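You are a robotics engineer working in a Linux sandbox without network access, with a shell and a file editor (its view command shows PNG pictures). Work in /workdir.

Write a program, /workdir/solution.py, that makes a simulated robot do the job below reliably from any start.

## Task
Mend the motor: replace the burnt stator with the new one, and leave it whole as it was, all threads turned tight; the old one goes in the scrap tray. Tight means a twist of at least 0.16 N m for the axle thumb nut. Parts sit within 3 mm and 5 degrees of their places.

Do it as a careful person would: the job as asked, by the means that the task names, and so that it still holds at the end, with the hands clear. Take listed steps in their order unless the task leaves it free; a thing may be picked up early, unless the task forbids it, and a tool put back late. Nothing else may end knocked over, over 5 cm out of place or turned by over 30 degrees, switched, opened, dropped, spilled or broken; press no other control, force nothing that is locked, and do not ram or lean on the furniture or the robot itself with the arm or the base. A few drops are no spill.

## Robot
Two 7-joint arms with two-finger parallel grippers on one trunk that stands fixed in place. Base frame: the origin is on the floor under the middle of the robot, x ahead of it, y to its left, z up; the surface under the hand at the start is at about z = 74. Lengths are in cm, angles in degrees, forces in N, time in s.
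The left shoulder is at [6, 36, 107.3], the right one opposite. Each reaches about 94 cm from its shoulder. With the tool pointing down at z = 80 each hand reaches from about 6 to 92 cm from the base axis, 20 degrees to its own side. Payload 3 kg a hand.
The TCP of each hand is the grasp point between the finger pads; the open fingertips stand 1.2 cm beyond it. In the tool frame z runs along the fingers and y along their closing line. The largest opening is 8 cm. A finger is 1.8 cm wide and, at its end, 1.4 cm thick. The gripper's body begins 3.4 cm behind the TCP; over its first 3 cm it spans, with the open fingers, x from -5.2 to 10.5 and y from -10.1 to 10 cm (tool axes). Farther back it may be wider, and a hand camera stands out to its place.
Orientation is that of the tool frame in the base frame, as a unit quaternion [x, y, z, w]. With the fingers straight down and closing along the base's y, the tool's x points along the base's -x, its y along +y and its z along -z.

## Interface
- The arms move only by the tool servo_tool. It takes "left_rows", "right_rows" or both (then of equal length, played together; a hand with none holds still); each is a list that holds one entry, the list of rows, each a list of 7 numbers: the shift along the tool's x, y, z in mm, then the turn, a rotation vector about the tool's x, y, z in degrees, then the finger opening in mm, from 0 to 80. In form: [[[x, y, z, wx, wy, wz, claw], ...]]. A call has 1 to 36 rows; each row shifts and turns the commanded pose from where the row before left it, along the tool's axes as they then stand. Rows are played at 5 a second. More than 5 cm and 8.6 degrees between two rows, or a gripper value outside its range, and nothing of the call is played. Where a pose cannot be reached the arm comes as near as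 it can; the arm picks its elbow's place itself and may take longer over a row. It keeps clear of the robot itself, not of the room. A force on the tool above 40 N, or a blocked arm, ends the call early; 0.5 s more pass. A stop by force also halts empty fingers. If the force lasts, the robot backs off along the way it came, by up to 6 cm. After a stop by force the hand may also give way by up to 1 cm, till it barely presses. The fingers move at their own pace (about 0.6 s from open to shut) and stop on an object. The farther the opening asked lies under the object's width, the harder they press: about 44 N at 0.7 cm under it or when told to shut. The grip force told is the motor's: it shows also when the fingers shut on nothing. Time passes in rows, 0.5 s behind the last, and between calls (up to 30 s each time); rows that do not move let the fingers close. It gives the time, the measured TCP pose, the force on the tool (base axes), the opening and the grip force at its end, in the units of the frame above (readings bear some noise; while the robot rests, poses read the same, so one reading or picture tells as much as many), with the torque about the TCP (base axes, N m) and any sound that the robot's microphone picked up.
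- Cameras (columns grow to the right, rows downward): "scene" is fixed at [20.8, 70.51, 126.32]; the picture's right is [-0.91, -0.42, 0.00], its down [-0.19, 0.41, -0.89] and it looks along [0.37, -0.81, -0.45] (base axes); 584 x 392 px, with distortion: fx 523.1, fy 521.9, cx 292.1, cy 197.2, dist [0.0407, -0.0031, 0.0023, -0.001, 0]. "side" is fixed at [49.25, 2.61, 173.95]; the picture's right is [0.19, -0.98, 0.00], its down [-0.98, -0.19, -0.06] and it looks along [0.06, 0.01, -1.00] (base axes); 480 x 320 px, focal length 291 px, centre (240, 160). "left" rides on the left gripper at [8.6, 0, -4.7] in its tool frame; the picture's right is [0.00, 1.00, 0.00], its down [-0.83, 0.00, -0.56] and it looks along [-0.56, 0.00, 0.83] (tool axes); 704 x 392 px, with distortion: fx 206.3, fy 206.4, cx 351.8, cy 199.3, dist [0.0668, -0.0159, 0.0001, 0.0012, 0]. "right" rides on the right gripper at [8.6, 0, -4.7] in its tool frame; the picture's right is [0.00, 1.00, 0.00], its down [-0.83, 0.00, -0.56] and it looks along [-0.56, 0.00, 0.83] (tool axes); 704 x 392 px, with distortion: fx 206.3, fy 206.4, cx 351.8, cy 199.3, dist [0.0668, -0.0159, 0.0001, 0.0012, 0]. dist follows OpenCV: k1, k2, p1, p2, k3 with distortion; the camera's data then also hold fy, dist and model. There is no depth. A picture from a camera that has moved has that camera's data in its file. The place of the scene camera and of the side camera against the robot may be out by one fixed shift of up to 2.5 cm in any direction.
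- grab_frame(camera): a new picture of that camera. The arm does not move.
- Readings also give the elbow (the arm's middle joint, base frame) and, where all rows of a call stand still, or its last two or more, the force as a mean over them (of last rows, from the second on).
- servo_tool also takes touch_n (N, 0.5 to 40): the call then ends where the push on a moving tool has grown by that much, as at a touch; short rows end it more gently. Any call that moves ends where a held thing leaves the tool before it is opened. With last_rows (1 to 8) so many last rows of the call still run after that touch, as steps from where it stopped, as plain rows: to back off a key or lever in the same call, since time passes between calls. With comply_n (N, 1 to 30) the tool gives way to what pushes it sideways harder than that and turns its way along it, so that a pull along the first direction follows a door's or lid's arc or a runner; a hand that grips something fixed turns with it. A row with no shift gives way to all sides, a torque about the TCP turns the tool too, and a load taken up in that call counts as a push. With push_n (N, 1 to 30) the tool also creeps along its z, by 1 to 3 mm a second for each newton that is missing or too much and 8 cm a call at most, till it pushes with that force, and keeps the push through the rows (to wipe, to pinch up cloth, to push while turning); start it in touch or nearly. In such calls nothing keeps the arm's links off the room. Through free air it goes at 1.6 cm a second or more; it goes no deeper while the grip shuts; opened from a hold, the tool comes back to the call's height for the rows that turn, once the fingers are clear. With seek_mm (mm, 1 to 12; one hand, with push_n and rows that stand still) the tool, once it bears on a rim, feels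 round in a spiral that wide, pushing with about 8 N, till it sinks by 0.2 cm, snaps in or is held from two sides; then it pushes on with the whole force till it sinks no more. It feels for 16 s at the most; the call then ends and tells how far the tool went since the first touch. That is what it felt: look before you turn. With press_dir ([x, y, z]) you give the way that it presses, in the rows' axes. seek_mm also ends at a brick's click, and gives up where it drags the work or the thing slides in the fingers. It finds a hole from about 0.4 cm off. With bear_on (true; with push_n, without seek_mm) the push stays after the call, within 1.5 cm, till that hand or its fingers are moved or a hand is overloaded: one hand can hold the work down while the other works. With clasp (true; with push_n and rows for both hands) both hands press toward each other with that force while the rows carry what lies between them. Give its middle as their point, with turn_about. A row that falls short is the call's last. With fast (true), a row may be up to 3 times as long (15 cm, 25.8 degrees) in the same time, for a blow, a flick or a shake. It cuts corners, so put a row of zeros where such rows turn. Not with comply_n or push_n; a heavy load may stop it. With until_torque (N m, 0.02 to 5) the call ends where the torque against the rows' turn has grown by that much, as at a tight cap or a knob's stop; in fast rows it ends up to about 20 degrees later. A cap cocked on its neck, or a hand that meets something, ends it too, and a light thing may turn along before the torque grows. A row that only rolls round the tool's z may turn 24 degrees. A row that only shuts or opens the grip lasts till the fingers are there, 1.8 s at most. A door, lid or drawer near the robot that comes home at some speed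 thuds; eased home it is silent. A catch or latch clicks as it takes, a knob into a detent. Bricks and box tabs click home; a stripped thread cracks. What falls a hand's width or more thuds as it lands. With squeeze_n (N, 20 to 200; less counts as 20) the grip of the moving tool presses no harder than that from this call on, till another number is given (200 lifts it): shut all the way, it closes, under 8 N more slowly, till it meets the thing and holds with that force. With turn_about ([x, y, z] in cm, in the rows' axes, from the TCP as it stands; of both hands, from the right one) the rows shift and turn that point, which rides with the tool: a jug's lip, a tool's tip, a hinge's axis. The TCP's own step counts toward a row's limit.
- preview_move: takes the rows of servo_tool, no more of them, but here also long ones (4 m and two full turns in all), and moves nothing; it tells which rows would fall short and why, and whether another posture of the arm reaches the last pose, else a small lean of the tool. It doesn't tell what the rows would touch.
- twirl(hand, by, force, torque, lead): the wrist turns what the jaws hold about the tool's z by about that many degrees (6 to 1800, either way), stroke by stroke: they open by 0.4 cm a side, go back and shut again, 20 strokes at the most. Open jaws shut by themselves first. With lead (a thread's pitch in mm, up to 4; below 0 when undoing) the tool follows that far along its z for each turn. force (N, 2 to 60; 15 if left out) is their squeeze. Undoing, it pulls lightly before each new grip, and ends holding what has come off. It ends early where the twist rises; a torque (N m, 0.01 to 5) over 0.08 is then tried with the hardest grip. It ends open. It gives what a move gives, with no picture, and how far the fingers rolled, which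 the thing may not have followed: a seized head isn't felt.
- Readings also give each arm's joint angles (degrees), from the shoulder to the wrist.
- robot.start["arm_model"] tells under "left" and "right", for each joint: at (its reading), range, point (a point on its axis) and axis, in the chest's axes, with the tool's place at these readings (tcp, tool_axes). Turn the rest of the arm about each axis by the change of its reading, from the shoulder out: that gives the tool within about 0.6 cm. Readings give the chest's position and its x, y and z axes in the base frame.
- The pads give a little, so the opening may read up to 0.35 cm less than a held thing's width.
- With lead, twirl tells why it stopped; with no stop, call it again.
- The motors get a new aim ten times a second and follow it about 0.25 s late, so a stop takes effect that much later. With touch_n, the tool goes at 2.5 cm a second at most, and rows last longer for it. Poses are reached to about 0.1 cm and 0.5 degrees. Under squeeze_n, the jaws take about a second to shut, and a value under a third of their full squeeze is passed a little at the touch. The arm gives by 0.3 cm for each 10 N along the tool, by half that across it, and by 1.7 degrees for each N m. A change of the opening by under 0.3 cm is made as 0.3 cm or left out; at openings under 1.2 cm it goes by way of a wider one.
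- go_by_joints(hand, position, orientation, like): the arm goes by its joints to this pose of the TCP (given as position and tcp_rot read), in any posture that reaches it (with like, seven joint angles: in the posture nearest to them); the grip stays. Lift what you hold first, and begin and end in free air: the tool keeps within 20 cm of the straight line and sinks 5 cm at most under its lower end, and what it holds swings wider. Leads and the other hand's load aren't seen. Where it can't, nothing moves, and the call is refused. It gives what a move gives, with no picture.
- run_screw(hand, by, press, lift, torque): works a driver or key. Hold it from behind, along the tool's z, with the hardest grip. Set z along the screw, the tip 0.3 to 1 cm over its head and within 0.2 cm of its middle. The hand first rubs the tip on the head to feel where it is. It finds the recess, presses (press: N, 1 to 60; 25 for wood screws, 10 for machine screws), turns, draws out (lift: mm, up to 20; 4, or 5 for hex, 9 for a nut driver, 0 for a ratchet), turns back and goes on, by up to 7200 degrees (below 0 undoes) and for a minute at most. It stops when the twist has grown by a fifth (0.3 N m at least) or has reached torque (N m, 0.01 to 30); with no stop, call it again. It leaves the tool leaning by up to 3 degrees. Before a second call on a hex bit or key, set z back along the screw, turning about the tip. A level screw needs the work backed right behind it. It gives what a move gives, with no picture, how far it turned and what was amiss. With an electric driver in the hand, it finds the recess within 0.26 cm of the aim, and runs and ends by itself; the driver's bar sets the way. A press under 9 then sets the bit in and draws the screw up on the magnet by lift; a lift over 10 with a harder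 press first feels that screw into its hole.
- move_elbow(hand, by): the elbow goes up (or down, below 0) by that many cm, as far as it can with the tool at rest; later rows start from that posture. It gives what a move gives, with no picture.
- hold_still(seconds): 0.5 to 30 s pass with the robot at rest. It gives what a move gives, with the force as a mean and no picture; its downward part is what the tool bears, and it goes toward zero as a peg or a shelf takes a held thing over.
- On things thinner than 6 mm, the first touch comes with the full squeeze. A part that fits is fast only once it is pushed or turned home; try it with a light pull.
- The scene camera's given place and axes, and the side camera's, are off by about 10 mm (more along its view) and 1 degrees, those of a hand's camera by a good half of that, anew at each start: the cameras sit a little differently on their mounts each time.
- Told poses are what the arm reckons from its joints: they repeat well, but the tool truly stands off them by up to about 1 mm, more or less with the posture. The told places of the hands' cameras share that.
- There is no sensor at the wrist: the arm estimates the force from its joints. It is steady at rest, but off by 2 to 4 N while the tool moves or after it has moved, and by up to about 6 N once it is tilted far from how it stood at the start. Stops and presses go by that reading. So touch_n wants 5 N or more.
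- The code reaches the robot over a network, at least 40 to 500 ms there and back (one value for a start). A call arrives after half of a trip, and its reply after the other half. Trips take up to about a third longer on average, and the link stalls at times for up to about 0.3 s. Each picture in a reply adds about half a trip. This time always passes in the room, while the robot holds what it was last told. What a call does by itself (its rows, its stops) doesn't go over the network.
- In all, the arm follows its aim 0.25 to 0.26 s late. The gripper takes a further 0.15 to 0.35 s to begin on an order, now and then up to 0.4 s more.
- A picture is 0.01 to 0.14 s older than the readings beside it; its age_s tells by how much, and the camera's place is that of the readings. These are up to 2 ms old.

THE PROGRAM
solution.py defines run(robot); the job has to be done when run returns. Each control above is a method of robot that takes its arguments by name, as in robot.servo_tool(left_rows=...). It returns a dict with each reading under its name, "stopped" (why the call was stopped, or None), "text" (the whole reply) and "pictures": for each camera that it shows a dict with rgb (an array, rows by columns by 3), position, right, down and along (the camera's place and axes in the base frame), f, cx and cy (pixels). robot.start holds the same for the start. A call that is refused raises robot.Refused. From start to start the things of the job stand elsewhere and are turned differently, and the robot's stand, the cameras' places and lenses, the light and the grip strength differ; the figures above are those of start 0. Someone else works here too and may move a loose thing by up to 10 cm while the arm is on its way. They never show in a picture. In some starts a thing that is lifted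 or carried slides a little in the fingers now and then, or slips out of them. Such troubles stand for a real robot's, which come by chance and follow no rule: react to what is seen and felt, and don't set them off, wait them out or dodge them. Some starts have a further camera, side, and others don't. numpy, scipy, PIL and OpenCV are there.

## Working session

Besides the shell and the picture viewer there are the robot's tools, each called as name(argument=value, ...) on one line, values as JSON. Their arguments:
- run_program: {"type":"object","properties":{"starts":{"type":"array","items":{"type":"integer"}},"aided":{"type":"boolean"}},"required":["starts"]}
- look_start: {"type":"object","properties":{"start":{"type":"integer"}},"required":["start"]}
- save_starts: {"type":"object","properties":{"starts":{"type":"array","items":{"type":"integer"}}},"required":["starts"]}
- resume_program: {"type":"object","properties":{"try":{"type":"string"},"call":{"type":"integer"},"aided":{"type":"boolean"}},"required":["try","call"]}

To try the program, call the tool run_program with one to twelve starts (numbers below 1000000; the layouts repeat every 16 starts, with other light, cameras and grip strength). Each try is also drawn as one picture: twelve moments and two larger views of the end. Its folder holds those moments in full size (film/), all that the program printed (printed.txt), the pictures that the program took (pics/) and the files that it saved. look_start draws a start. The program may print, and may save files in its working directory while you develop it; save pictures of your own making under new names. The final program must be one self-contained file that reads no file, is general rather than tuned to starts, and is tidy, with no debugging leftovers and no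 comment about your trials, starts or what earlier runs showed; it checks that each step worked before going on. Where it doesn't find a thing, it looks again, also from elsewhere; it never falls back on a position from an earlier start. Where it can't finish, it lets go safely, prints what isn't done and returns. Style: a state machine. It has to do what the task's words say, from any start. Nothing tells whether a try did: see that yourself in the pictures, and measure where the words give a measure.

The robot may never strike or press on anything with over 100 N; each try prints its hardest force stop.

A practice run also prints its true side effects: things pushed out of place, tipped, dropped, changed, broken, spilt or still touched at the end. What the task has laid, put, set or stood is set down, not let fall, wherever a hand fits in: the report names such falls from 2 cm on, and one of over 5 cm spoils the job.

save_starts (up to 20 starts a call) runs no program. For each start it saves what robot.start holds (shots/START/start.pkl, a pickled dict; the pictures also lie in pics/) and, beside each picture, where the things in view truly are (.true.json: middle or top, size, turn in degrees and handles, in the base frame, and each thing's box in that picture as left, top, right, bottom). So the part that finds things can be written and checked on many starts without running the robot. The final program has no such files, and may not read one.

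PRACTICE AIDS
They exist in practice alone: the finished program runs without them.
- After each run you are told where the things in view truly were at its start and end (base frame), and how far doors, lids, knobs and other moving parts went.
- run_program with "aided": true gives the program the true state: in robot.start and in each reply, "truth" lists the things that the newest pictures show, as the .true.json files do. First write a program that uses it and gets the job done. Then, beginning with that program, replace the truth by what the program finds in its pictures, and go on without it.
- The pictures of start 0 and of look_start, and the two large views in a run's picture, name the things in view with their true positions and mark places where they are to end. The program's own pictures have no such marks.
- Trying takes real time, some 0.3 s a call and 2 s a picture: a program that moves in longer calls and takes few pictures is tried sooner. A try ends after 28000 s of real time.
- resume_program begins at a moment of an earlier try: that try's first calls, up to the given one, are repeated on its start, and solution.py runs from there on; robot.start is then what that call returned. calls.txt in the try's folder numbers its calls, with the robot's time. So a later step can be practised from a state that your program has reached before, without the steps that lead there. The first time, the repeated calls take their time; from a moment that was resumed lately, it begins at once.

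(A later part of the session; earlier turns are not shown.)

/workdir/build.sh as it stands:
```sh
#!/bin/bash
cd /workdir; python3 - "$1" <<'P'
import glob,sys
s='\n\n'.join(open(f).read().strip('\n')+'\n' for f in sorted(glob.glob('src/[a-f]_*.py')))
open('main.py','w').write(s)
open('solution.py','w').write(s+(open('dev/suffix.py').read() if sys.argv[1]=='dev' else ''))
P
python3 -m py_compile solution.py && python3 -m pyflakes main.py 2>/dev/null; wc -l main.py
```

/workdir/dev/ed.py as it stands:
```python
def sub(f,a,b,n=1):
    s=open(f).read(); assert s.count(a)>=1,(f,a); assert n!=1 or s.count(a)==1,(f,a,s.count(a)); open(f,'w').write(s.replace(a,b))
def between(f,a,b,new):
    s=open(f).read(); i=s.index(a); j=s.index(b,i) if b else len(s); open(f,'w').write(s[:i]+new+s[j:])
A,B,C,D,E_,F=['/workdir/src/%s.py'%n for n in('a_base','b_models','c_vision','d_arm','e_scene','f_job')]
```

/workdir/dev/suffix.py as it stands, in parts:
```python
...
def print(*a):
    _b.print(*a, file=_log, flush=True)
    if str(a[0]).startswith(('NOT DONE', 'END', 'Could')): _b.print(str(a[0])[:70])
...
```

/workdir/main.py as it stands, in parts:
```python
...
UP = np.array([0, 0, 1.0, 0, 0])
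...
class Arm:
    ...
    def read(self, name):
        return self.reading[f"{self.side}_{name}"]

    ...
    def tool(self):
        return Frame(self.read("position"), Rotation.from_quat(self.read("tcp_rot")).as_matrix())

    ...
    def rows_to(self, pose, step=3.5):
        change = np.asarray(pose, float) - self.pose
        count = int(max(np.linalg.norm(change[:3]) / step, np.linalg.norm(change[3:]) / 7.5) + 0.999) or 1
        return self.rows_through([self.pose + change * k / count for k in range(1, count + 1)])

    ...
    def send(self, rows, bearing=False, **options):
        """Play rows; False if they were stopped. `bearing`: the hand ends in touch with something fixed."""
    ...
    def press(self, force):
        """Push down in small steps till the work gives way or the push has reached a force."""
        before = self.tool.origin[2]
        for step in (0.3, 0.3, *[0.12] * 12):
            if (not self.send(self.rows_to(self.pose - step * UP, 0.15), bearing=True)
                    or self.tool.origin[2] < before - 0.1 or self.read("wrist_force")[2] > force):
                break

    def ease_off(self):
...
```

```bash
cd /workdir; cut -c1-200 runs/042_start312/log.txt | grep -v "step M" | head -190
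```

```text
[0 t0] survey 
[4 t4] measure 
   tray v022 True [76.94 22.89 74.  ] y-0.2 t0 T [([77.0, 23.0], -90.0)]
   stand [75.5 -1.  74. ] y0.0 t0 tray [76.94 22.89 74.  ] y-0.2 t0 leaflet [90.3  8.8 74. ] y5.0 t0 right [ 0.42  0.22 -0.17 -0.45  0.07 -0.08] range [-82, 123]
[22 t52] find new stator
   spot v032 new stator [83.76 -2.71 74.  ] y176.5 t0 T ([83.8, -2.7], 74.0, -94.0, 0)
   identify v032 new stator at [83.9 -2.5 74.9] -> [83.76 -2.71 74.  ] y176.5 t0 T ([83.8, -2.7], 74.0, -94.0, 0)
[32 t73] unscrew thumb nut
   threaded False h 8.65
[84 t201] park thumb nut
   parking [61.56 -1.   75.38  0.    0.1 ] 4.52
      [86] stopped in row 11 (right hand): the held thing left the tool; the commanded pose is now the measured one 
Setback in 'park' (thumb nut): it slipped from the fingers
[86 t206] recover thumb nut
[87 t208] find thumb nut
   spot v098 thumb nut [67.76 -1.05 74.  ] y0.0 t0 T ([67.8, -1.1], 74.0, -155.0, 0)
   identify v098 thumb nut at [67.86 -1.09 74.9 ] -> [67.76 -1.05 74.  ] y0.0 t0 T ([67.8, -1.1], 74.0, -155.0, 0)
[98 t228] pick collar
   grasp [ 75.5   -1.    82.4  -22.46   0.  ] 3.62 right
[104 t248] park collar
   parking [61.49 -9.01 75.41  0.    0.09] 3.62
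   release F [-0.5, -0.8, -1.2] aim-tool 0.00 tips 0.12 park collar stopped
   spot v113 collar [61.48 -8.92 74.  ] y23.1 t0 T ([61.5, -9.0], 74.0, -67.0, 0)
[113 t265] pick bell
   grasp [ 75.5   -1.    80.4  -14.96   0.  ] 7.6 right
      [122]  ['heard: pop']
[122 t283] park bell
   parking [59.5   7.   75.75  0.    0.  ] 7.6
   release F [1.0, -2.1, 0.8] aim-tool 0.00 tips 0.45 park bell stopped
   spot v131 bell [59.45  7.01 74.  ] y45.1 t0 T ([59.5, 7.0], 74.0, -75.0, 0)
[131 t301] pick burnt stator
   grasp [75.5  -1.   80.2   0.04  0.  ] 6.6 left
[149 t351] scrap burnt stator
   tray v151 True [77.04 22.87 74.  ] y-0.2 t0 T [([77.0, 23.0], -90.0)]
   release F [-0.2, -1.7, 1.2] aim-tool 0.00 tips 0.48 scrap burnt stator stopped
   tray v160 True [76.95 22.87 74.  ] y-0.3 t0 T [([77.0, 23.0], -90.0)]
   spot v160 burnt stator [76.95 22.85 74.4 ] y29.5 t0 T ([77.0, 23.0], 74.4, -60.0, 0)
[160 t374] pick new stator
   grasp [ 83.76  -2.71  76.29 206.53  18.  ] 6.6 right
   spot v166 new stator [84.56  6.36 74.  ] y179.1 t0 T ([84.6, 6.4], 74.0, -91.0, 0)
[166 t396] pick new stator
   grasp [  84.56    6.36   75.62 -180.92   18.  ] 6.6 left
   spot v172 new stator [84.48  6.29 74.  ] y178.7 t0 T ([84.6, 6.4], 74.0, -91.0, 0)
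[177 t433] park new stator
   parking [57.44 17.   75.59  0.   18.19] 6.6
   release F [-3.2, -2.1, -0.7] aim-tool 0.00 tips 0.12 park new stator stopped
   spot v185 new stator [57.44 16.9  74.  ] y0.5 t0 T ([57.4, 17.0], 74.0, 90.0, 0)
[185 t452] pick new stator
   grasp [ 57.44  16.9   75.4  -59.47   0.  ] 6.6 right
   spot v191 new stator [57.43 16.99 74.  ] y0.6 t0 T ([57.4, 17.0], 74.0, 90.0, 0)
[196 t484] fit_on new stator
   load v199 False [0.02 0.   1.42] -> [0.02 0.   1.42] turn 0.0 [75.48 -1.   84.29] y-180.0 t1 T ([75.5, -1.0], 83.7, -90.0, 0) stand d [-0.01  0.01] 0.77 yaw 120 gap 4.62
[199 t492] park new stator
   parking [ 67.51 -21.    75.44   0.    -0.18] 6.6
   release F [-0.8, -0.6, -0.5] aim-tool 0.00 tips 0.75 park new stator stopped
   spot v208 new stator [ 67.49 -21.01  74.  ] y59.8 t0 T ([67.5, -21.0], 74.0, 150.0, 0)
[208 t511] pick new stator
   grasp [ 67.49 -21.01  75.4  -90.24   0.  ] 6.6 right
   spot v211 new stator [ 67.48 -21.03  74.  ] y59.7 t0 T ([67.5, -21.0], 74.0, 150.0, 0)
[219 t533] fit_on new stator
   load v222 True [0.01 0.   1.44] -> [-0.02  0.02  1.44] turn 0.6 [75.52 -0.96 84.29] y179.3 t1 T ([75.5, -1.0], 84.3, -90.0, 0) stand d [0.03 0.01] 0.85 yaw 30 gap 4.62
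   release F [0.3, -0.3, 0.9] aim-tool -0.10 tips 4.97 fit_on new stator 
   spot v231 new stator [75.47 -1.03 78.85] y179.5 t0 T ([75.5, -1.0], 78.8, -89.0, 0)
[231 t554] pick bell
   grasp [59.45  7.01 75.7   0.1   0.  ] 7.6 right
   spot v235 bell [59.46  7.01 74.  ] y45.0 t0 T ([59.5, 7.0], 74.0, -75.0, 0)
[240 t573] fit_on bell
      [241] stopped in row 8 (right hand): the held thing left the tool; the commanded pose is now the measured one 
Setback in 'fit_on' (bell): it slipped from the fingers
[241 t575] recover bell
[242 t577] find bell
   spot v253 bell None T ([69.6, 2.0], 73.9, -73.0, 11)
   identify v253 bell at [69.99  1.93 77.3 ] -> [69.8   2.   74.57] y-14.6 t11 T ([69.6, 2.0], 73.9, -73.0, 11)
[253 t595] pick bell
   grasp [ 69.57   2.01  76.25  20.41 -12.  ] 7.757718533650527 right
[259 t615] park bell
   parking [59.64  6.91 75.9   0.   -1.58] 7.6
   release F [0.3, 0.6, 0.5] aim-tool 0.00 tips 0.52 park bell stopped
   spot v268 bell [59.48  6.92 74.  ] y-32.6 t0 T ([59.5, 6.9], 74.0, -93.0, 0)
[268 t632] pick bell
   grasp [59.48  6.92 75.7  12.39  0.  ] 7.6 right
   spot v271 bell [59.5   6.89 74.  ] y-32.8 t0 T ([59.5, 6.9], 74.0, -93.0, 0)
[276 t648] fit_on bell
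      [277] stopped in row 5 (right hand): the held thing left the tool; the commanded pose is now the measured one 
Setback in 'fit_on' (bell): it slipped from the fingers
[277 t651] recover bell
[278 t653] find bell
   spot v288 bell [64.7   4.27 74.  ] y50.6 t0 T ([64.7, 4.2], 74.0, -69.0, 0)
   identify v288 bell at [65.04  4.44 76.1 ] -> [64.7   4.27 74.  ] y50.6 t0 T ([64.7, 4.2], 74.0, -69.0, 0)
[288 t671] pick bell
   grasp [ 64.7    4.27  75.7  -24.44   0.  ] 7.6 right
   spot v291 bell [64.72  4.28 74.  ] y50.7 t0 T ([64.7, 4.2], 74.0, -69.0, 0)
[296 t694] fit_on bell
   load v300 True [-0.01  0.    1.75] -> [-0.04 -0.01  1.75] turn 3.5 [75.51 -1.04 84.32] y26.7 t0 T ([75.5, -1.1], 84.3, -93.0, 0) stand d [ 0.02 -0.01] 0.76 yaw -45 gap 5.63
   press 30 [-11.9, -6.1, 22.8] [75.5  -0.97 80.48] under 4.73 []
   release F [-11.9, -6.1, 22.8] aim-tool -1.42 tips 5.21 fit_on bell 
      [315]  ['heard: snap']
   spot v318 bell [75.47 -0.98 78.68] y28.7 t0 T ([75.5, -1.0], 78.7, -94.0, 0)
[318 t729] pick collar
   grasp [61.48 -8.92 75.4   0.61  0.  ] 3.62 right
   spot v322 collar [61.49 -8.96 74.  ] y23.1 t0 T ([61.5, -9.0], 74.0, -67.0, 0)
[327 t747] fit_on collar
   load v330 True [0.01 0.   1.36] -> [-0.08 -0.    1.36] turn 0.0 [75.57 -1.04 84.31] y-0.3 t0 T ([75.5, -1.0], 84.3, -90.0, 0) stand d [ 0.02 -0.02] 0.83 yaw -22 gap 1.60
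   release F [-0.3, 0.8, 0.2] aim-tool -0.06 tips 7.06 fit_on collar 
   spot v339 collar [75.5 -1.  81. ] y0.3 t0 T ([75.5, -1.0], 81.0, -90.0, 0)
[339 t768] pick thumb nut
   grasp [ 67.76  -1.05  75.62 -22.46 -18.  ] 4.52 right
   spot v342 thumb nut [67.14 -2.36 74.  ] y0.0 t0 T ([67.1, -2.4], 74.0, -153.0, 0)
[342 t774] pick thumb nut
   grasp [ 67.14  -2.36  75.4  -22.46   0.  ] 4.52 right
   spot v345 thumb nut [67.11 -2.31 74.  ] y0.0 t0 T ([67.1, -2.4], 74.0, -153.0, 0)
[353 t794] fit_on thumb nut
   load v356 True [-0.06  0.    1.39] -> [-0.11 -0.01  1.39] turn 0.0 [75.46 -1.01 84.28] y145.7 t0 T ([75.5, -1.0], 84.3, -7.0, 0) stand d [0.02 0.  ] 0.76 yaw 123 gap 2.69
[361 t810] start_thread thumb nut
   threaded True h 8.55
[365 t818] screw_down thumb nut
   resists False
   resists True
   release F [-0.7, -0.1, -0.6] aim-tool 0.01 tips 7.96 screw_down thumb nut 
   spot v433 thumb nut [75.48 -1.03 81.95] y-22.1 t0 T ([75.5, -1.0], 81.9, -7.0, 0)
[433 t960] inspect thumb nut
   tray v436 True [76.94 22.96 74.  ] y0.0 t0 T [([77.0, 23.0], -90.0)]
   spot v436 burnt stator [76.98 22.98 74.4 ] y29.5 t0 T ([77.0, 23.0], 74.4, -60.0, 0)
[436 t965] finish burnt stator
The motor is mended: new stator in, nut tight, burnt stator in the tray.
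END calls 439 t 977 cpu 53
```

```bash
cd /workdir; sed -n 95,352p runs/041_start312/calls.txt | awk '{printf "%s:%s%s ", $1,$2,($4=="servo_tool"?"":"["$4"]")} END{print ""}'; ls runs/041_start312/pics | head -80 | tr '\n' ' '; ls runs/041_start312/film
```

```text
95:217.6 96:218.0[grab_frame] 97:220.2 98:222.5 99:225.7 100:227.0 101:228.4 102:229.8 103:231.2 104:232.7 105:235.1 106:238.4 107:241.0 108:243.8 109:245.5 110:246.7 111:248.3 112:250.5 113:250.9[grab_frame] 114:252.9 115:255.4 116:258.7 117:260.1 118:261.6 119:264.8 120:266.4 121:269.6 122:272.1 123:275.4 124:277.1 125:278.2 126:279.7 127:281.9 128:282.3[grab_frame] 129:287.1 130:291.6 131:295.0 132:300.0 133:302.2 134:302.8[grab_frame] 135:306.2 136:309.1 137:309.6[grab_frame] 138:315.6 139:316.1[grab_frame] 140:320.4 141:322.2 142:325.3 143:326.7 144:328.0 145:329.4 146:330.8 147:332.2 148:335.4 149:341.5 150:342.0[grab_frame] 151:345.0 152:346.8 153:348.4 154:349.5 155:351.2 156:353.4 157:355.2 158:357.4 159:357.8[grab_frame] 160:363.0 161:365.5 162:369.0 163:376.2 164:380.2 165:380.7[grab_frame] 166:382.5 167:385.7 168:387.1 169:388.4 170:390.0 171:392.5 172:400.0 173:402.6 174:405.9 175:407.7 176:409.0 177:410.6 178:412.8 179:413.2[grab_frame] 180:419.2 181:420.6 182:421.1[grab_frame] 183:422.9 184:426.0 185:427.4 186:428.9 187:430.3 188:431.7 189:433.3 190:435.8 191:441.6 192:442.9 193:443.4[grab_frame] 194:445.6 195:447.0 196:448.4 197:449.7 198:452.9 199:454.1 200:455.6 201:457.8 202:458.2[grab_frame] 203:461.9 204:463.7 205:464.2[grab_frame] 206:466.0 207:469.2 208:470.6 209:471.9 210:473.5 211:475.4 212:477.8 213:479.7 214:480.2[grab_frame] 215:484.2 216:484.7[grab_frame] 217:487.1 218:489.1 219:489.6[grab_frame] 220:493.7 221:494.1[grab_frame] 222:502.3 223:503.8 224:504.4[grab_frame] 225:506.2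 226:509.4 227:510.8 228:512.2 229:513.5 230:514.9 231:516.5 232:519.0 233:522.3 234:523.8 235:524.2[grab_frame] 236:526.4 237:527.7 238:529.0 239:530.5 240:532.6 241:534.4 242:538.7 243:540.1 244:541.6 245:542.8 246:543.9 247:545.1 248:546.3 249:548.3 250:549.5 251:550.6 252:551.8 253:553.0 254:554.2 255:556.6 256:558.8 257:559.2[grab_frame] 258:563.0 259:564.8 260:565.2[grab_frame] 261:566.9 262:570.1 263:571.6 264:573.0 265:574.3 266:575.7 267:577.3 268:579.8 269:583.2 270:584.5 271:585.0[grab_frame] 272:586.8 273:588.2 274:590.6 275:594.3 276:595.4 277:597.0 278:599.1 279:599.6[grab_frame] 280:602.8 281:604.7 282:605.2[grab_frame] 283:606.9 284:610.0 285:611.4 286:612.8 287:614.2 288:615.5 289:617.1 290:619.6 291:624.6 292:626.0 293:626.5[grab_frame] 294:628.2 295:630.5 296:631.6 297:635.0 298:636.2 299:637.3 300:638.9 301:641.9 302:646.1 303:647.7 304:650.6 305:654.4 306:655.9 307:658.7 308:662.7 309:664.3 310:667.2 311:671.2 312:672.7 313:675.6 314:679.9 315:681.4 316:684.2 317:687.9 318:689.3 319:692.1 320:695.8 321:697.8 322:700.6 323:704.8 324:706.4 325:709.1 326:713.0 327:714.5 328:717.3 329:721.2 330:723.2 331:726.0 332:730.0 333:731.6 334:734.4 335:736.4 336:738.0 337:739.6 338:741.1 339:742.7 340:744.2 341:745.8 342:747.2 343:748.3 344:749.5 345:751.7 346:752.2[grab_frame] 347:753.9 348:756.9 349:757.4[grab_frame] 350:760.9 351:765.6 352:769.1 
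000_left.json 000_left.png 000_right.json 000_right.png 000_scene.json 000_scene.png 000_side.json 000_side.png 003_left.json 003_left.png 004_right.json 004_right.png 012_right.json 012_right.png 016_right.json 016_right.png 019_right.json 019_right.png 023_right.json 023_right.png 032_right.json 032_right.png 035_right.json 035_right.png 037_right.json 037_right.png 041_right.json 041_right.png 122_right.json 122_right.png 142_right.json 142_right.png 159_right.json 159_right.png 166_left.json 166_left.png 170_left.json 170_left.png 172_left.json 172_left.png 184_left.json 184_left.png 194_left.json 194_left.png 201_right.json 201_right.png 217_right.json 217_right.png 220_right.json 220_right.png 232_right.json 232_right.png 242_right.json 242_right.png 245_right.json 245_right.png 255_right.json 255_right.png 257_right.json 257_right.png 260_right.json 260_right.png 262_right.json 262_right.png 265_right.json 265_right.png 277_right.json 277_right.png 300_right.json 300_right.png 304_right.json 304_right.png 315_right.json 315_right.png 324_right.json 324_right.png 327_right.json 327_right.png 339_right.json 339_right.png 00_0s.png
01_33s.png
02_75s.png
03_99s.png
04_127s.png
05_186s.png
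06_233s.png
07_327s.png
08_408s.png
09_506s.png
10_698s.png
11_769s.png
```

```bash
cd /workdir; for d in runs/040_* runs/038_* runs/037_* runs/036_*; do echo "== $d: $(grep -A12 'fit_on bell$' $d/log.txt | grep -E 'press|snap|release F.*bell' | sed -e 's/  */ /g' | cut -c1-90 | tr '\n' '|')"; done
```

```text
== runs/040_start177:  release F [-0.2, -1.4, 1.3] aim-tool 0.00 tips 0.40 park bell stopped| [237] ['heard: snap']| press 30 [-10.1, -7.2, 24.4] [70.47 -6.1 80.69] under 4.72 []| release F [-10.1, -7.2, 24.4] aim-tool -1.18 tips 5.38 fit_on bell |
== runs/040_start187:  press seek [75.52 -6.08 80.49] under 4.82 ['uch: [-0.02, -0.01, 0.0]']| [276] ['heard: snap']| press 30 [-9.2, -3.6, 25.4] [75.51 -6.05 80.34] under 4.67 []| release F [-9.2, -3.6, 25.4] aim-tool -1.29 tips 5.06 fit_on bell |
== runs/040_start188:  press seek [ 80.42 -10.94 80.49] under 4.82 ['h: [-0.07, -0.02, -2.71]']| press 30 [-8.1, -3.5, 21.2] [ 80.5 -10.97 80.37] under 4.70 []| release F [-8.1, -3.5, 21.2] aim-tool -1.32 tips 5.11 fit_on bell |
== runs/040_start189:  [235] ['heard: snap']| press 30 [-9.7, -5.9, 21.2] [75.62 -6.04 80.24] under 4.54 []| release F [-9.7, -5.9, 21.2] aim-tool -1.28 tips 4.95 fit_on bell | press seek [75.54 -6.07 82.39] under 7.00 ['uch: [-0.07, -0.04, 0.0]']|
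== runs/040_start190:  press seek [ 75.6 -10.94 80.57] under 4.81 [' touch: [0.0, 0.0, 0.01]']| [235] ['heard: snap']| press 30 [-15.2, -8.1, 26.7] [ 75.58 -10.95 80.44] under 4.68 []| release F [-15.2, -8.1, 26.7] aim-tool -1.43 tips 5.10 fit_on bell |
== runs/040_start191:  [221] ['heard: snap']| press 30 [-11.8, -6.0, 23.9] [ 75.56 -11.05 80.13] under 4.54 []| release F [-11.8, -6.0, 23.9] aim-tool -1.26 tips 4.94 fit_on bell |
== runs/040_start192:  press seek [65.64 -1.1 80.62] under 4.82 ['uch: [-0.04, -0.04, 0.0]']| [231] ['heard: snap']| press 30 [-6.2, -3.3, 18.0] [65.62 -1.06 80.51] under 4.71 []| release F [-6.2, -3.3, 18.0] aim-tool -1.09 tips 5.15 fit_on bell |
== runs/040_start198:  press seek [75.48 -6.02 80.45] under 4.84 ['ch: [-0.02, -0.02, 0.01]']| [258] ['heard: snap']| press 30 [-6.2, -3.5, 20.2] [75.46 -6.03 80.31] under 4.70 []| release F [-6.2, -3.5, 20.2] aim-tool -1.18 tips 5.07 fit_on bell |
== runs/040_start199:  [225] ['heard: snap']| press 30 [-10.0, -6.0, 23.2] [75.49 -1. 80.23] under 4.55 []| release F [-10.0, -6.0, 23.2] aim-tool -1.39 tips 4.96 fit_on bell |
== runs/040_start200:  press seek [75.54 -1.03 80.55] under 4.86 [' touch: [0.0, 0.01, 0.0]']| [232] ['heard: snap']| press 30 [-15.8, -8.7, 28.0] [75.53 -1.01 80.39] under 4.70 []| release F [-15.8, -8.7, 28.0] aim-tool -1.52 tips 5.11 fit_on bell |
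== runs/040_start201:  release F [-0.5, 0.0, 1.9] aim-tool 0.00 tips 0.83 park bell stopped| press seek [ 50.5 -10.96 80.56] under 4.83 ['h: [-0.06, -0.08, -2.72]']| [367] ['heard: snap']| press 30 [-6.4, -5.2, 23.3] [ 50.49 -10.9 80.38] under 4.65 []| release F [-6.4, -5.2, 23.3] aim-tool -0.90 tips 5.06 fit_on bell | press seek [ 50.5 -10.97 82.41] under 7.02 ['ch: [-0.07, -0.05, 0.01]']|
== runs/040_start202:  press seek [75.5 3.98 80.48] under 4.80 ['uch: [-0.02, -0.01, 0.0]']| [234] ['heard: snap']| press 30 [-11.6, 4.8, 22.4] [75.51 3.97 80.38] under 4.70 []| release F [-11.6, 4.8, 22.4] aim-tool -1.34 tips 5.12 fit_on bell |
== runs/038_start162:  press seek [ 70.45 -16.04 80.53] under 4.84 ['h: [-0.05, -0.03, -2.68]']| [323] ['heard: snap']| press 30 [1.0, -1.1, -1.4] [ 70.48 -16.02 80.41] under 4.72 []|
== runs/038_start174:  press seek [ 75.53 -11.02 80.52] under 4.85 ['ch: [-0.07, -0.02, 0.01]']| [219] ['heard: snap']| press 30 [4.2, 2.4, -1.4] [ 75.54 -11.03 80.36] under 4.69 []|
== runs/038_start175:  press seek [ 75.47 -10.96 80.53] under 4.81 ['ouch: [0.01, -0.01, 0.0]']| [347] ['heard: snap']| press 30 [-4.8, 0.1, 1.2] [ 75.5 -10.98 80.35] under 4.63 []|
== runs/038_start176:  press 30 [1.5, 2.1, -0.3] [65.38 -0.98 80.39] under 4.73 []|
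== runs/038_start177:  [293] ['heard: snap']| press 30 [0.1, -2.1, 3.6] [70.54 -6.1 80.42] under 4.67 []|
== runs/038_start178:  press seek [ 70.48 -16.03 80.47] under 4.83 ['h: [-0.07, -0.01, -2.73]']| [197] ['heard: snap']| press 30 [-1.4, 1.7, 0.5] [ 70.48 -16.02 80.34] under 4.70 []|
== runs/038_start179:  [229] ['heard: snap']| press 30 [0.3, -3.7, 1.1] [ 65.59 -11.05 80.37] under 4.64 []|
== runs/038_start180:  press 30 [0.4, -0.1, -0.4] [ 65.47 -11.08 80.38] under 4.73 []|
== runs/038_start181:  [204] ['heard: snap']| press 30 [-1.4, -2.9, 3.8] [70.45 -0.92 80.46] under 4.71 []| press seek [70.51 -0.94 82.67] under 7.18 ['uch: [-0.34, 0.04, -2.0]']|
== runs/038_start184:  press seek [75.47 -1.07 80.49] under 4.83 ['uch: [-0.02, 0.01, 0.01]']| [341] ['heard: snap']| press 30 [-1.4, -2.1, -0.5] [75.49 -1.06 80.22] under 4.56 []|
== runs/038_start185:  [326] ['heard: snap']| press 30 [-1.6, -1.0, 2.2] [ 50.52 -10.89 80.39] under 4.71 []|
== runs/038_start186:  press seek [75.41 3.93 80.5 ] under 4.83 ['ch: [-0.03, 0.01, -2.69]']| press 30 [-0.5, 0.1, 0.2] [75.46 3.94 80.4 ] under 4.73 []|
== runs/037_start160:  [346] ['heard: snap']| press 30 [2.5, 1.4, -1.5] [65.41 -1.02 80.42] under 4.67 []| press seek [65.53 -1.04 82.37] under 7.01 ['h: [-0.07, -0.13, -1.88]']|
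== runs/037_start162: 
== runs/037_start164:  press seek [ 65.43 -11.01 80.77] under 4.82 ['ch: [-0.06, -0.03, 0.01]']| [257] ['heard: snap']| press 30 [1.9, 3.3, -0.2] [ 65.47 -10.99 80.65] under 4.70 []|
== runs/037_start165:  [293] ['heard: snap']| press 30 [1.4, -0.2, 1.2] [70.53 -1.07 80.35] under 4.69 []|
== runs/037_start166:  [334] ['heard: snap']| press 30 [-3.1, -0.9, 1.6] [75.49 -6. 80.38] under 4.65 []|
== runs/037_start167:  [299] ['heard: snap']| press 30 [-2.3, 3.0, 3.9] [75.59 -0.95 80.36] under 4.60 []| press seek [75.56 -0.99 82.44] under 7.00 ['uch: [-0.08, 0.0, -1.86]']|
== runs/037_start168:  [253] ['heard: snap']| press 30 [4.4, 1.5, 0.5] [75.52 -1.06 80.36] under 4.67 []|
== runs/037_start169:  [334] ['heard: snap']| press 30 [-1.5, -1.8, 4.1] [ 50.64 -11.06 80.22] under 4.57 []|
== runs/037_start170:  press seek [75.58 4.11 80.68] under 4.90 ['uch: [0.17, 0.13, -2.88]']| [324] ['heard: snap']| press 30 [1.6, -3.7, -0.2] [75.6 4.14 80.53] under 4.75 []|
== runs/037_start171:  [271] ['heard: snap']| press 30 [-1.7, -0.3, 0.2] [75.47 -5.99 80.32] under 4.65 []|
== runs/037_start172:  press seek [ 80.51 -10.97 80.47] under 4.75 []| [341] ['heard: snap']| press 30 [-9.5, -1.7, 4.6] [ 80.54 -10.96 80.29] under 4.57 []|
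== runs/037_start173:  press seek [75.53 -6.06 80.54] under 4.83 ['ch: [-0.02, 0.01, -2.68]']| [290] ['heard: snap']| press 30 [2.5, 1.2, 1.0] [75.51 -6.08 80.42] under 4.71 []|
== runs/036_start1:  press seek [70.53 -6.04 80.61] under 4.82 ['uch: [-0.06, -0.05, 0.0]']| [374] ['heard: snap']| press 30 [-1.3, 1.0, 0.0] [70.56 -6.01 80.5 ] under 4.71 []|
== runs/036_start12:  press seek [ 80.55 -10.97 80.75] under 4.90 ['ch: [-0.07, 0.01, -2.69]']| press 30 [4.0, -0.6, -0.3] [ 80.59 -10.99 80.6 ] under 4.75 []|
== runs/036_start155:  [342] ['heard: snap']| press 30 [-0.4, 1.0, 2.2] [75.53 -6.06 80.31] under 4.61 []|
== runs/036_start156:  press seek [ 80.52 -11. 80.53] under 4.83 ['h: [-0.02, -0.01, -2.69]']| [261] ['heard: snap']| press 30 [6.1, 2.5, -1.1] [ 80.59 -10.97 80.24] under 4.54 []|
== runs/036_start157:  press seek [75.49 -6.08 80.45] under 4.83 ['h: [-0.05, -0.01, -2.68]']| [293] ['heard: snap']| press 30 [-2.2, 0.1, 0.7] [75.53 -6.08 80.24] under 4.62 []|
== runs/036_start158:  press seek [ 75.47 -10.95 80.56] under 4.86 ['ch: [-0.03, -0.02, 0.01]']| [306] ['heard: snap']| press 30 [1.6, 0.8, 0.4] [ 75.49 -10.95 80.43] under 4.73 []| press seek [ 75.46 -10.94 82.54] under 7.11 ['uch: [-0.14, 0.0, -1.92]']|
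== runs/036_start159:  [268] ['heard: snap']| press 30 [1.0, 0.9, 2.1] [ 75.41 -10.99 80.38] under 4.67 []|
== runs/036_start160:  press seek [65.53 -0.99 80.52] under 4.84 ['h: [-0.02, -0.01, -2.69]']| [602] ['heard: snap']| press 30 [-0.9, 0.8, 1.5] [65.53 -1.02 80.41] under 4.73 []|
== runs/036_start161:  press seek [70.4 -5.98 80.52] under 4.84 ['h: [-0.06, -0.02, -2.72]']| [202] ['heard: snap']| press 30 [-2.3, -0.3, 0.6] [70.41 -5.97 80.36] under 4.68 []|
== runs/036_start162: 
== runs/036_start163:  [225] ['heard: snap']| press 30 [2.3, 5.3, 0.0] [ 65.38 -10.96 80.4 ] under 4.67 []|
== runs/036_start2:  press seek [ 70.52 -15.99 80.52] under 4.82 ['ch: [-0.06, 0.01, -2.72]']| [228] ['heard: snap']| press 30 [-1.3, -0.8, 0.6] [ 70.58 -15.98 80.31] under 4.61 []|
```

```bash
cd /workdir; for d in 040_start188 038_start176 038_start180 038_start186 036_start12; do echo "== $d"; grep -n "heard" runs/$d/log.txt | cut -c1-150; grep -A12 'fit_on bell$' runs/$d/log.txt | cut -c1-170; done; echo; grep -h "heard" runs/0[34]*/log.txt | sed -e 's/.*\[\x27heard/heard/' | sort | uniq -c
```

```text
== 040_start188
27:      [124]  ['heard: pop']
81:      [317]  ['heard: snap']
[211 t454] fit_on bell
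   load v214 True [0.01 0.   1.68] -> [ 0.04 -0.    1.68] turn 0.1 [ 80.45 -10.96  84.41] y29.9 t0 T ([80.6, -11.0], 84.4, -90.0, 0) stand d [ 0.02 -0.01] 0.82 yaw -15 ga
   press seek [ 80.42 -10.94  80.49] under 4.82 ['h: [-0.07, -0.02, -2.71]']
   press 30 [-8.1, -3.5, 21.2] [ 80.5  -10.97  80.37] under 4.70 []
   release F [-8.1, -3.5, 21.2] aim-tool -1.32 tips 5.11 fit_on bell 
   spot v231 bell [ 80.42 -10.98  78.8 ] y25.4 t0 T ([80.5, -11.0], 78.8, -91.0, 0)
[231 t483] pick collar
   grasp [ 66.4  -11.    75.39   0.05   0.  ] 3.62 right
   spot v234 collar [ 66.4  -11.02  73.99] y22.5 t0 T ([66.5, -11.1], 74.0, -67.0, 0)
[242 t501] fit_on collar
   load v245 True [0.04 0.   1.4 ] -> [ 0.04 -0.01  1.4 ] turn 0.0 [ 80.41 -10.93  84.25] y0.1 t1 T ([80.5, -11.0], 84.2, -90.0, 1) stand d [ 0.03 -0.01] 0.70 yaw -22 gap
   release F [-3.6, -1.3, 3.8] aim-tool -0.20 tips 7.24 fit_on collar 
   spot v255 collar [ 80.44 -10.96  80.99] y-0.4 t0 T ([80.5, -11.0], 81.1, -90.0, 0)
== 038_start176
26:      [122]  ['heard: pop']
111:      [385]  ['heard: snap']
[248 t564] fit_on bell
   load v251 True [-0.03  0.    1.67] -> [-0.09 -0.    1.67] turn 0.5 [65.48 -1.06 84.3 ] y29.6 t0 T ([65.5, -1.1], 84.3, 150.0, 0) stand d [0.03 0.  ] 0.86 yaw -15 gap 5
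   press 30 [1.5, 2.1, -0.3] [65.38 -0.98 80.39] under 4.73 []
   spot v266 bell [65.39 -1.01 78.76] y25.9 t0 T ([65.5, -1.0], 78.8, 150.0, 0)
[266 t593] pick collar
   grasp [49.42  9.   75.39  0.04  0.  ] 3.62 right
   spot v269 collar [49.42  9.   73.99] y22.5 t0 T ([49.5, 9.0], 74.0, -67.0, 0)
[277 t613] fit_on collar
TOSS collar row 3 of 11
Setback in 'fit_on' (collar): tossed
[278 t616] recover collar
[279 t618] find collar
   spot v289 collar None T ([56.5, 12.6], 73.7, -37.0, 90)
== 038_start180
25:      [118]  ['heard: pop']
89:      [318]  ['heard: snap']
[233 t416] fit_on bell
   load v236 True [0.01 0.   1.68] -> [0.03 0.   1.68] turn -0.3 [ 65.5  -11.03  84.29] y30.5 t1 T ([65.6, -11.0], 84.3, -90.0, 1) stand d [ 0.02 -0.01] 0.83 yaw -15 gap 
   press 30 [0.4, -0.1, -0.4] [ 65.47 -11.08  80.38] under 4.73 []
   spot v247 bell [ 65.45 -11.03  78.75] y25.8 t0 T ([65.5, -11.0], 78.8, -91.0, 0)
[247 t437] pick collar
   grasp [49.51 -3.05 75.37 -0.02  0.  ] 3.62 right
   spot v250 collar [49.52 -3.06 73.97] y22.5 t0 T ([49.5, -3.0], 74.0, -67.0, 0)
[257 t453] fit_on collar
   load v260 True [-0.02  0.    1.37] -> [0.01 0.03 1.37] turn 0.0 [ 65.43 -10.99  84.3 ] y0.1 t0 T ([65.5, -11.0], 84.3, -90.0, 0) stand d [ 0.04 -0.01] 0.83 yaw -23 gap
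   spot v267 collar [ 65.46 -11.03  80.97] y0.2 t0 T ([65.5, -11.0], 81.1, -90.0, 0)
[267 t468] pick thumb nut
   grasp [ 57.39 -11.19  75.37 -37.4    0.  ] 4.52 right
   spot v270 thumb nut [ 57.4  -11.2   73.97] y0.1 t0 T ([57.4, -11.2], 74.0, -155.0, 0)
== 038_start186
20:      [131]  ['heard: pop']
99:      [365]  ['heard: snap']
[207 t381] fit_on bell
   load v210 True [-0.01  0.    1.67] -> [0.01 0.07 1.67] turn -0.4 [75.4   3.99 84.32] y30.3 t0 T ([75.5, 4.0], 84.3, -90.0, 0) stand d [0.02 0.01] 0.63 yaw 15 gap 5.61
   press seek [75.41  3.93 80.5 ] under 4.83 ['ch: [-0.03, 0.01, -2.69]']
   press 30 [-0.5, 0.1, 0.2] [75.46  3.94 80.4 ] under 4.73 []
   spot v227 bell [75.4   3.99 78.82] y34.9 t0 T ([75.5, 4.0], 78.8, -88.0, 0)
[227 t405] pick collar
   grasp [81.41 32.02 75.4  -0.15  0.  ] 3.62 left
   spot v231 collar [81.38 32.02 74.  ] y-22.6 t0 T ([81.5, 32.0], 74.0, -113.0, 0)
[236 t418] fit_on collar
   load v239 True [-0.   0.   1.4] -> [-0.01  0.08  1.4 ] turn 0.0 [75.41  4.11 84.34] y0.1 t0 T ([75.6, 4.1], 84.3, -90.0, 0) stand d [-0.01  0.02] 0.64 yaw 22 gap 1.61
   spot v248 collar [75.39  3.97 81.  ] y0.2 t0 T ([75.5, 4.0], 81.1, -90.0, 0)
[248 t436] pick thumb nut
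   grasp [75.34 24.03 75.4  -0.26  0.  ] 4.52 left
== 036_start12
18:      [108]  ['heard: thud']
26:      [126]  ['heard: pop']
53:      [216]  ['heard: thud']
125:      [433]  ['heard: snap']
[215 t404] fit_on bell
TOSS bell row 6 of 12
      [216]  ['heard: thud']
Setback in 'fit_on' (bell): tossed
[216 t407] recover bell
[217 t408] find bell
   spot v227 bell None T ([69.3, -6.0], 73.6, -92.0, 169)
   identify v227 bell at [68.89 -5.73 75.01] -> [69.59 -5.74 76.59] y-175.6 t168 T ([69.3, -6.0], 73.6, -92.0, 169)
[227 t424] pick bell
   grasp [ 69.4   -5.89  76.01  39.44 -30.  ] 7.614804814164931 right
TOSS bell row 5 of 8
Setback in 'pick' (bell): tossed
[234 t441] recover bell
--
[335 t630] fit_on bell
   load v338 True [0.   0.   1.74] -> [0.07 0.07 1.74] turn 4.6 [ 80.61 -10.85  84.45] y25.4 t0 T ([80.6, -11.0], 84.3, -34.0, 0) stand d [0.03 0.01] 0.86 yaw -15 gap 5.6
   press seek [ 80.55 -10.97  80.75] under 4.90 ['ch: [-0.07, 0.01, -2.69]']
   press 30 [4.0, -0.6, -0.3] [ 80.59 -10.99  80.6 ] under 4.75 []
   spot v354 bell [ 80.58 -10.9   78.89] y21.8 t0 T ([80.5, -11.0], 78.8, -35.0, 0)
[354 t656] pick collar
   grasp [67.1  -7.5  75.51 67.5   0.  ] 3.62 right
   spot v357 collar [66.66 -7.74 74.11] y-0.0 t0 T ([66.6, -7.8], 74.0, -121.0, 180)
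[357 t661] pick collar
   grasp [ 66.66  -7.74  75.51 -67.5    0.  ] 3.62 right
   spot v359 collar [66.67 -7.68 74.11] y-0.0 t0 T ([66.6, -7.8], 74.0, -121.0, 180)
[364 t676] fit_on collar
   load v367 True [-0.02  0.    1.33] -> [-0.25  0.11  1.48] turn 0.0 [ 80.75 -11.14  84.31] y-0.1 t0 T ([80.6, -11.0], 84.3, -122.0, 180) stand d [-0.01  0.01] 0.68 yaw 

     78 heard: pop']
     72 heard: snap']
      6 heard: thud']
```

```bash
cd /workdir; cat > solution.py <<'E'
def run(robot):
    print(robot.start["stopped"], robot.start.get("time"), robot.start["right_wrist_force"], robot.start["right_position"], [k for k in robot.start])
E
```

```text
(no output)
```

resume_program(try="041_start312", call=249)

```text
start 312: the program ran to its end; ended at 549 s after 0 calls; force stops 0; side effects: lm bell is still touched; picture: runs/043_start312/film.png
truly, at the start (base frame, cm): new stator middle [83.8, -2.7, 74.7], turned -94.0 degrees; brass collar middle [75.5, -1.0, 81.5], turned -90.0 degrees; motor bell middle [75.5, -1.0, 79.9], turned -90.0 degrees; axle thumb nut middle [75.5, -1.0, 82.6], turned -90.0 degrees; burnt stator middle [75.5, -1.0, 79.5], turned -90.0 degrees; scrap tray top [77.0, 23.0, 74.4], turned -90.0 degrees; scrap tray middle [77.0, 23.0, 75.5], turned -90.0 degrees; leaflet middle [99.3, 8.8, 87.3], turned -86.0 degrees
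truly, at the end (base frame, cm): new stator middle [75.5, -1.0, 79.5], turned -90.0 degrees; brass collar middle [59.5, -11.0, 74.4], turned -67.0 degrees; motor bell middle [75.5, -1.0, 80.0], turned -91.0 degrees; axle thumb nut middle [61.5, -1.1, 74.6], turned 158.0 degrees; burnt stator middle [77.0, 23.0, 75.1], turned -120.0 degrees; scrap tray top [77.0, 23.0, 74.4], turned -90.0 degrees; scrap tray middle [77.0, 23.0, 75.5], turned -90.0 degrees; leaflet middle [99.3, 8.8, 87.3], turned -86.0 degrees
None 548.3 [-12.4, -6.0, 19.6] [75.5, -0.99, 80.5] ['stopped', 'text', 'time', 'left_position', 'left_tcp_rot', 'left_wrist_force', 'left_moment', 'left_finger_gap', 'left_grasp_force', 'left_joint angles', 'left_elbow', 'right_position', 'right_tcp_rot', 'right_wrist_force', 'right_moment', 'right_finger_gap', 'right_grasp_force', 'right_joint angles', 'right_elbow', "right joints allow a turn about the tool's z of", 'chest position', 'chest axes', 'pictures', 'arm_model']
```

resume_program(try="041_start312", call=253)

```text
start 312: the program ran to its end; ended at 553 s after 0 calls; force stops 0; side effects: lm bell is still touched; picture: runs/044_start312/film.png
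truly, at the start (base frame, cm): new stator middle [83.8, -2.7, 74.7], turned -94.0 degrees; brass collar middle [75.5, -1.0, 81.5], turned -90.0 degrees; motor bell middle [75.5, -1.0, 79.9], turned -90.0 degrees; axle thumb nut middle [75.5, -1.0, 82.6], turned -90.0 degrees; burnt stator middle [75.5, -1.0, 79.5], turned -90.0 degrees; scrap tray top [77.0, 23.0, 74.4], turned -90.0 degrees; scrap tray middle [77.0, 23.0, 75.5], turned -90.0 degrees; leaflet middle [99.3, 8.8, 87.3], turned -86.0 degrees
truly, at the end (base frame, cm): new stator middle [75.5, -1.0, 79.5], turned -90.0 degrees; brass collar middle [59.5, -11.0, 74.4], turned -67.0 degrees; motor bell middle [75.5, -1.0, 79.9], turned -91.0 degrees; axle thumb nut middle [61.5, -1.1, 74.6], turned 158.0 degrees; burnt stator middle [77.0, 23.0, 75.1], turned -120.0 degrees; scrap tray top [77.0, 23.0, 74.4], turned -90.0 degrees; scrap tray middle [77.0, 23.0, 75.5], turned -90.0 degrees; leaflet middle [99.3, 8.8, 87.3], turned -86.0 degrees
None 553.0 [-11.5, -6.0, 25.9] [75.46, -1.0, 80.4] ['stopped', 'text', 'time', 'left_position', 'left_tcp_rot', 'left_wrist_force', 'left_moment', 'left_finger_gap', 'left_grasp_force', 'left_joint angles', 'left_elbow', 'right_position', 'right_tcp_rot', 'right_wrist_force', 'right_moment', 'right_finger_gap', 'right_grasp_force', 'right_joint angles', 'right_elbow', "right joints allow a turn about the tool's z of", 'chest position', 'chest axes', 'heard', 'pictures', 'arm_model']
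```

resume_program(try="041_start312", call=352)

```text
start 312: the program ran to its end; ended at 770 s after 0 calls; force stops 0; side effects: none; picture: runs/045_start312/film.png
truly, at the start (base frame, cm): new stator middle [83.8, -2.7, 74.7], turned -94.0 degrees; brass collar middle [75.5, -1.0, 81.5], turned -90.0 degrees; motor bell middle [75.5, -1.0, 79.9], turned -90.0 degrees; axle thumb nut middle [75.5, -1.0, 82.6], turned -90.0 degrees; burnt stator middle [75.5, -1.0, 79.5], turned -90.0 degrees; scrap tray top [77.0, 23.0, 74.4], turned -90.0 degrees; scrap tray middle [77.0, 23.0, 75.5], turned -90.0 degrees; leaflet middle [99.3, 8.8, 87.3], turned -86.0 degrees
truly, at the end (base frame, cm): new stator middle [75.5, -1.0, 79.5], turned -90.0 degrees; brass collar middle [75.5, -1.0, 81.5], turned -90.0 degrees; motor bell middle [75.5, -1.0, 79.9], turned -91.0 degrees; axle thumb nut middle [75.5, -1.0, 82.6], turned -79.0 degrees; burnt stator middle [77.0, 23.0, 75.1], turned -120.0 degrees; scrap tray top [77.0, 23.0, 74.4], turned -90.0 degrees
None 769.6 [0.8, 0.7, -0.1] [38.63, 0.37, 107.6] ['stopped', 'text', 'time', 'left_position', 'left_tcp_rot', 'left_wrist_force', 'left_moment', 'left_finger_gap', 'left_grasp_force', 'left_joint angles', 'left_elbow', 'right_position', 'right_tcp_rot', 'right_wrist_force', 'right_moment', 'right_finger_gap', 'right_grasp_force', 'right_joint angles', 'right_elbow', "right joints allow a turn about the tool's z of", 'chest position', 'chest axes', 'pictures', 'arm_model']
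```

```bash
cd /workdir; sed -n 1,95p runs/041_start312/calls.txt | awk '{printf "%s:%.1f%s ", $1,$2-p,($4=="servo_tool"?"":"["$4"]"); p=$2} END{print ""}'
```

```text
1:2.0 2:1.6 3:0.4[grab_frame] 4:0.9[grab_frame] 5:5.0 6:1.3 7:3.4 8:3.6 9:2.4 10:0.5[grab_frame] 11:3.5 12:2.2 13:0.4[grab_frame] 14:6.0 15:0.5[grab_frame] 16:4.3 17:1.4 18:0.4[grab_frame] 19:2.0 20:5.5 21:1.8 22:2.4 23:2.8 24:1.7 25:0.5[grab_frame] 26:4.0 27:0.5[grab_frame] 28:2.2 29:0.4[grab_frame] 30:4.1 31:1.3 32:0.5[grab_frame] 33:5.1 34:3.2 35:2.3 36:1.4 37:1.3 38:1.3 39:1.4 40:4.2 41:1.2 42:1.1 43:3.2 44:3.8 45:1.2 46:1.2 47:3.2 48:3.8 49:1.2 50:1.1 51:3.3 52:3.8 53:1.2 54:1.1 55:3.1 56:3.8 57:1.2 58:1.1 59:2.9 60:4.0 61:1.2 62:1.2 63:3.2 64:4.0 65:1.1 66:1.9 67:4.0 68:3.8 69:1.2 70:1.2 71:2.9 72:3.9 73:1.1 74:1.2 75:3.2 76:4.5 77:1.2 78:1.2 79:3.0 80:3.7 81:1.2 82:1.1 83:3.3 84:3.8 85:1.3 86:1.1 87:1.8 88:1.7 89:4.5 90:2.5 91:3.5 92:1.8 93:1.2 94:1.6 95:2.3 
```

resume_program(try="041_start312", call=335)

```text
start 312: the program ran to its end; ended at 741 s after 0 calls; force stops 0; side effects: lm nut is still touched; picture: runs/046_start312/film.png
truly, at the start (base frame, cm): new stator middle [83.8, -2.7, 74.7], turned -94.0 degrees; brass collar middle [75.5, -1.0, 81.5], turned -90.0 degrees; motor bell middle [75.5, -1.0, 79.9], turned -90.0 degrees; axle thumb nut middle [75.5, -1.0, 82.6], turned -90.0 degrees; burnt stator middle [75.5, -1.0, 79.5], turned -90.0 degrees; scrap tray top [77.0, 23.0, 74.4], turned -90.0 degrees; scrap tray middle [77.0, 23.0, 75.5], turned -90.0 degrees; leaflet middle [99.3, 8.8, 87.3], turned -86.0 degrees
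truly, at the end (base frame, cm): new stator middle [75.5, -1.0, 79.5], turned -90.0 degrees; brass collar middle [75.5, -1.0, 81.5], turned -90.0 degrees; motor bell middle [75.5, -1.0, 79.9], turned -91.0 degrees; axle thumb nut middle [75.5, -1.0, 82.6], turned -79.0 degrees; burnt stator middle [77.0, 23.0, 75.1], turned -120.0 degrees; scrap tray top [77.0, 23.0, 74.4], turned -90.0 degrees; leaflet middle [99.3, 8.8, 87.3], turned -86.0 degrees; scrap tray middle [77.0, 23.0, 75.5], turned -90.0 degrees
None 740.9 [3.4, 1.2, -0.6] [75.52, -1.09, 83.17] ['stopped', 'text', 'time', 'left_position', 'left_tcp_rot', 'left_wrist_force', 'left_moment', 'left_finger_gap', 'left_grasp_force', 'left_joint angles', 'left_elbow', 'right_position', 'right_tcp_rot', 'right_wrist_force', 'right_moment', 'right_finger_gap', 'right_grasp_force', 'right_joint angles', 'right_elbow', "right joints allow a turn about the tool's z of", 'chest position', 'chest axes', 'pictures', 'arm_model']
```

```bash
cd /workdir; for d in runs/03[5-9]_* runs/04[02]_*; do [ -f $d/log.txt ] && echo "$d pop $(grep -c 'heard: pop' $d/log.txt) snap $(grep -c 'heard: snap' $d/log.txt) $(grep -c 'is mended' $d/log.txt)"; done | awk '$5!=1 || $3!=1'; cat > solution.py <<'E'
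def run(robot):
    print(repr(robot.start.get("heard")), robot.start["text"][-300:])
E
```

```text
runs/037_start162 pop 0 snap 0 0
```

resume_program(try="041_start312", call=253)

```text
start 312: the program ran to its end; ended at 553 s after 0 calls; force stops 0; side effects: lm bell is still touched; picture: runs/047_start312/film.png
truly, at the start (base frame, cm): new stator middle [83.8, -2.7, 74.7], turned -94.0 degrees; brass collar middle [75.5, -1.0, 81.5], turned -90.0 degrees; motor bell middle [75.5, -1.0, 79.9], turned -90.0 degrees; axle thumb nut middle [75.5, -1.0, 82.6], turned -90.0 degrees; burnt stator middle [75.5, -1.0, 79.5], turned -90.0 degrees; scrap tray top [77.0, 23.0, 74.4], turned -90.0 degrees; scrap tray middle [77.0, 23.0, 75.5], turned -90.0 degrees; leaflet middle [99.3, 8.8, 87.3], turned -86.0 degrees
truly, at the end (base frame, cm): new stator middle [75.5, -1.0, 79.5], turned -90.0 degrees; brass collar middle [59.5, -11.0, 74.4], turned -67.0 degrees; motor bell middle [75.5, -1.0, 79.9], turned -91.0 degrees; axle thumb nut middle [61.5, -1.1, 74.6], turned 158.0 degrees; burnt stator middle [77.0, 23.0, 75.1], turned -120.0 degrees; scrap tray top [77.0, 23.0, 74.4], turned -90.0 degrees; scrap tray middle [77.0, 23.0, 75.5], turned -90.0 degrees; leaflet middle [99.3, 8.8, 87.3], turned -86.0 degrees
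'snap' ce: 43.0
right_joint angles: [39.0, 65.5, -21.4, 57.9, 22.5, 59.9, 33.1]
right_elbow: [32.7, -18.3, 113.39]
right joints allow a turn about the tool's z of: [90.0, -260.0]
chest position: [-0.09, -0.02, 107.31]
chest axes: [[1.0, 0.0, 0.0009], [0.0, 1.0, 0.0002], [-0.0009, -0.0002, 1.0]]
heard: snap
```

```bash
cd /workdir; python3 - <<'P'
exec(open('dev/ed.py').read())
sub(D, '''        """Push down in small steps till the work gives way or the push has reached a force."""
        before = self.tool.origin[2]
        for step in (0.3, 0.3, *[0.12] * 12):
            if (not self.send(self.rows_to(self.pose - step * UP, 0.15), bearing=True)
                    or self.tool.origin[2] < before - 0.1 or self.read("wrist_force")[2] > force):
                break
''', '''        """Push down in small steps till the work is heard to snap home, or the push has reached a force."""
        for step in (0.3, 0.3, *[0.12] * 14):
            if (not self.send(self.rows_to(self.pose - step * UP, 0.15), bearing=True)
                    or "snap" in self.reading.get("heard", "") or self.read("wrist_force")[2] > force):
                break
''')
P
./build.sh dev; awk 'length>120' main.py; sed -n 90,130p dev/suffix.py
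```

```text
1686 main.py
    a = self.arm; print('   release F', a.read('wrist_force'), 'aim-tool %.2f tips %.2f' % (a.aim.origin[2] - a.tool.origin[2], a.tool.origin[2] - tip_depth(a.pose[4]) - self.bench.table), _J['state'], self.part.name, 'stopped' if a.reading['stopped'] else '')
    return _lg(self, opening)
Job.let_go = let_go
def run(robot):
    _J['spy'] = _Spy(robot); _J['job'] = Job(_J['spy']); t = _time.process_time()
    _J['job'].work()
    print('END calls %d t %.0f cpu %.0f' % (_J['spy'].n, _J['spy'].t, _time.process_time() - t))
```

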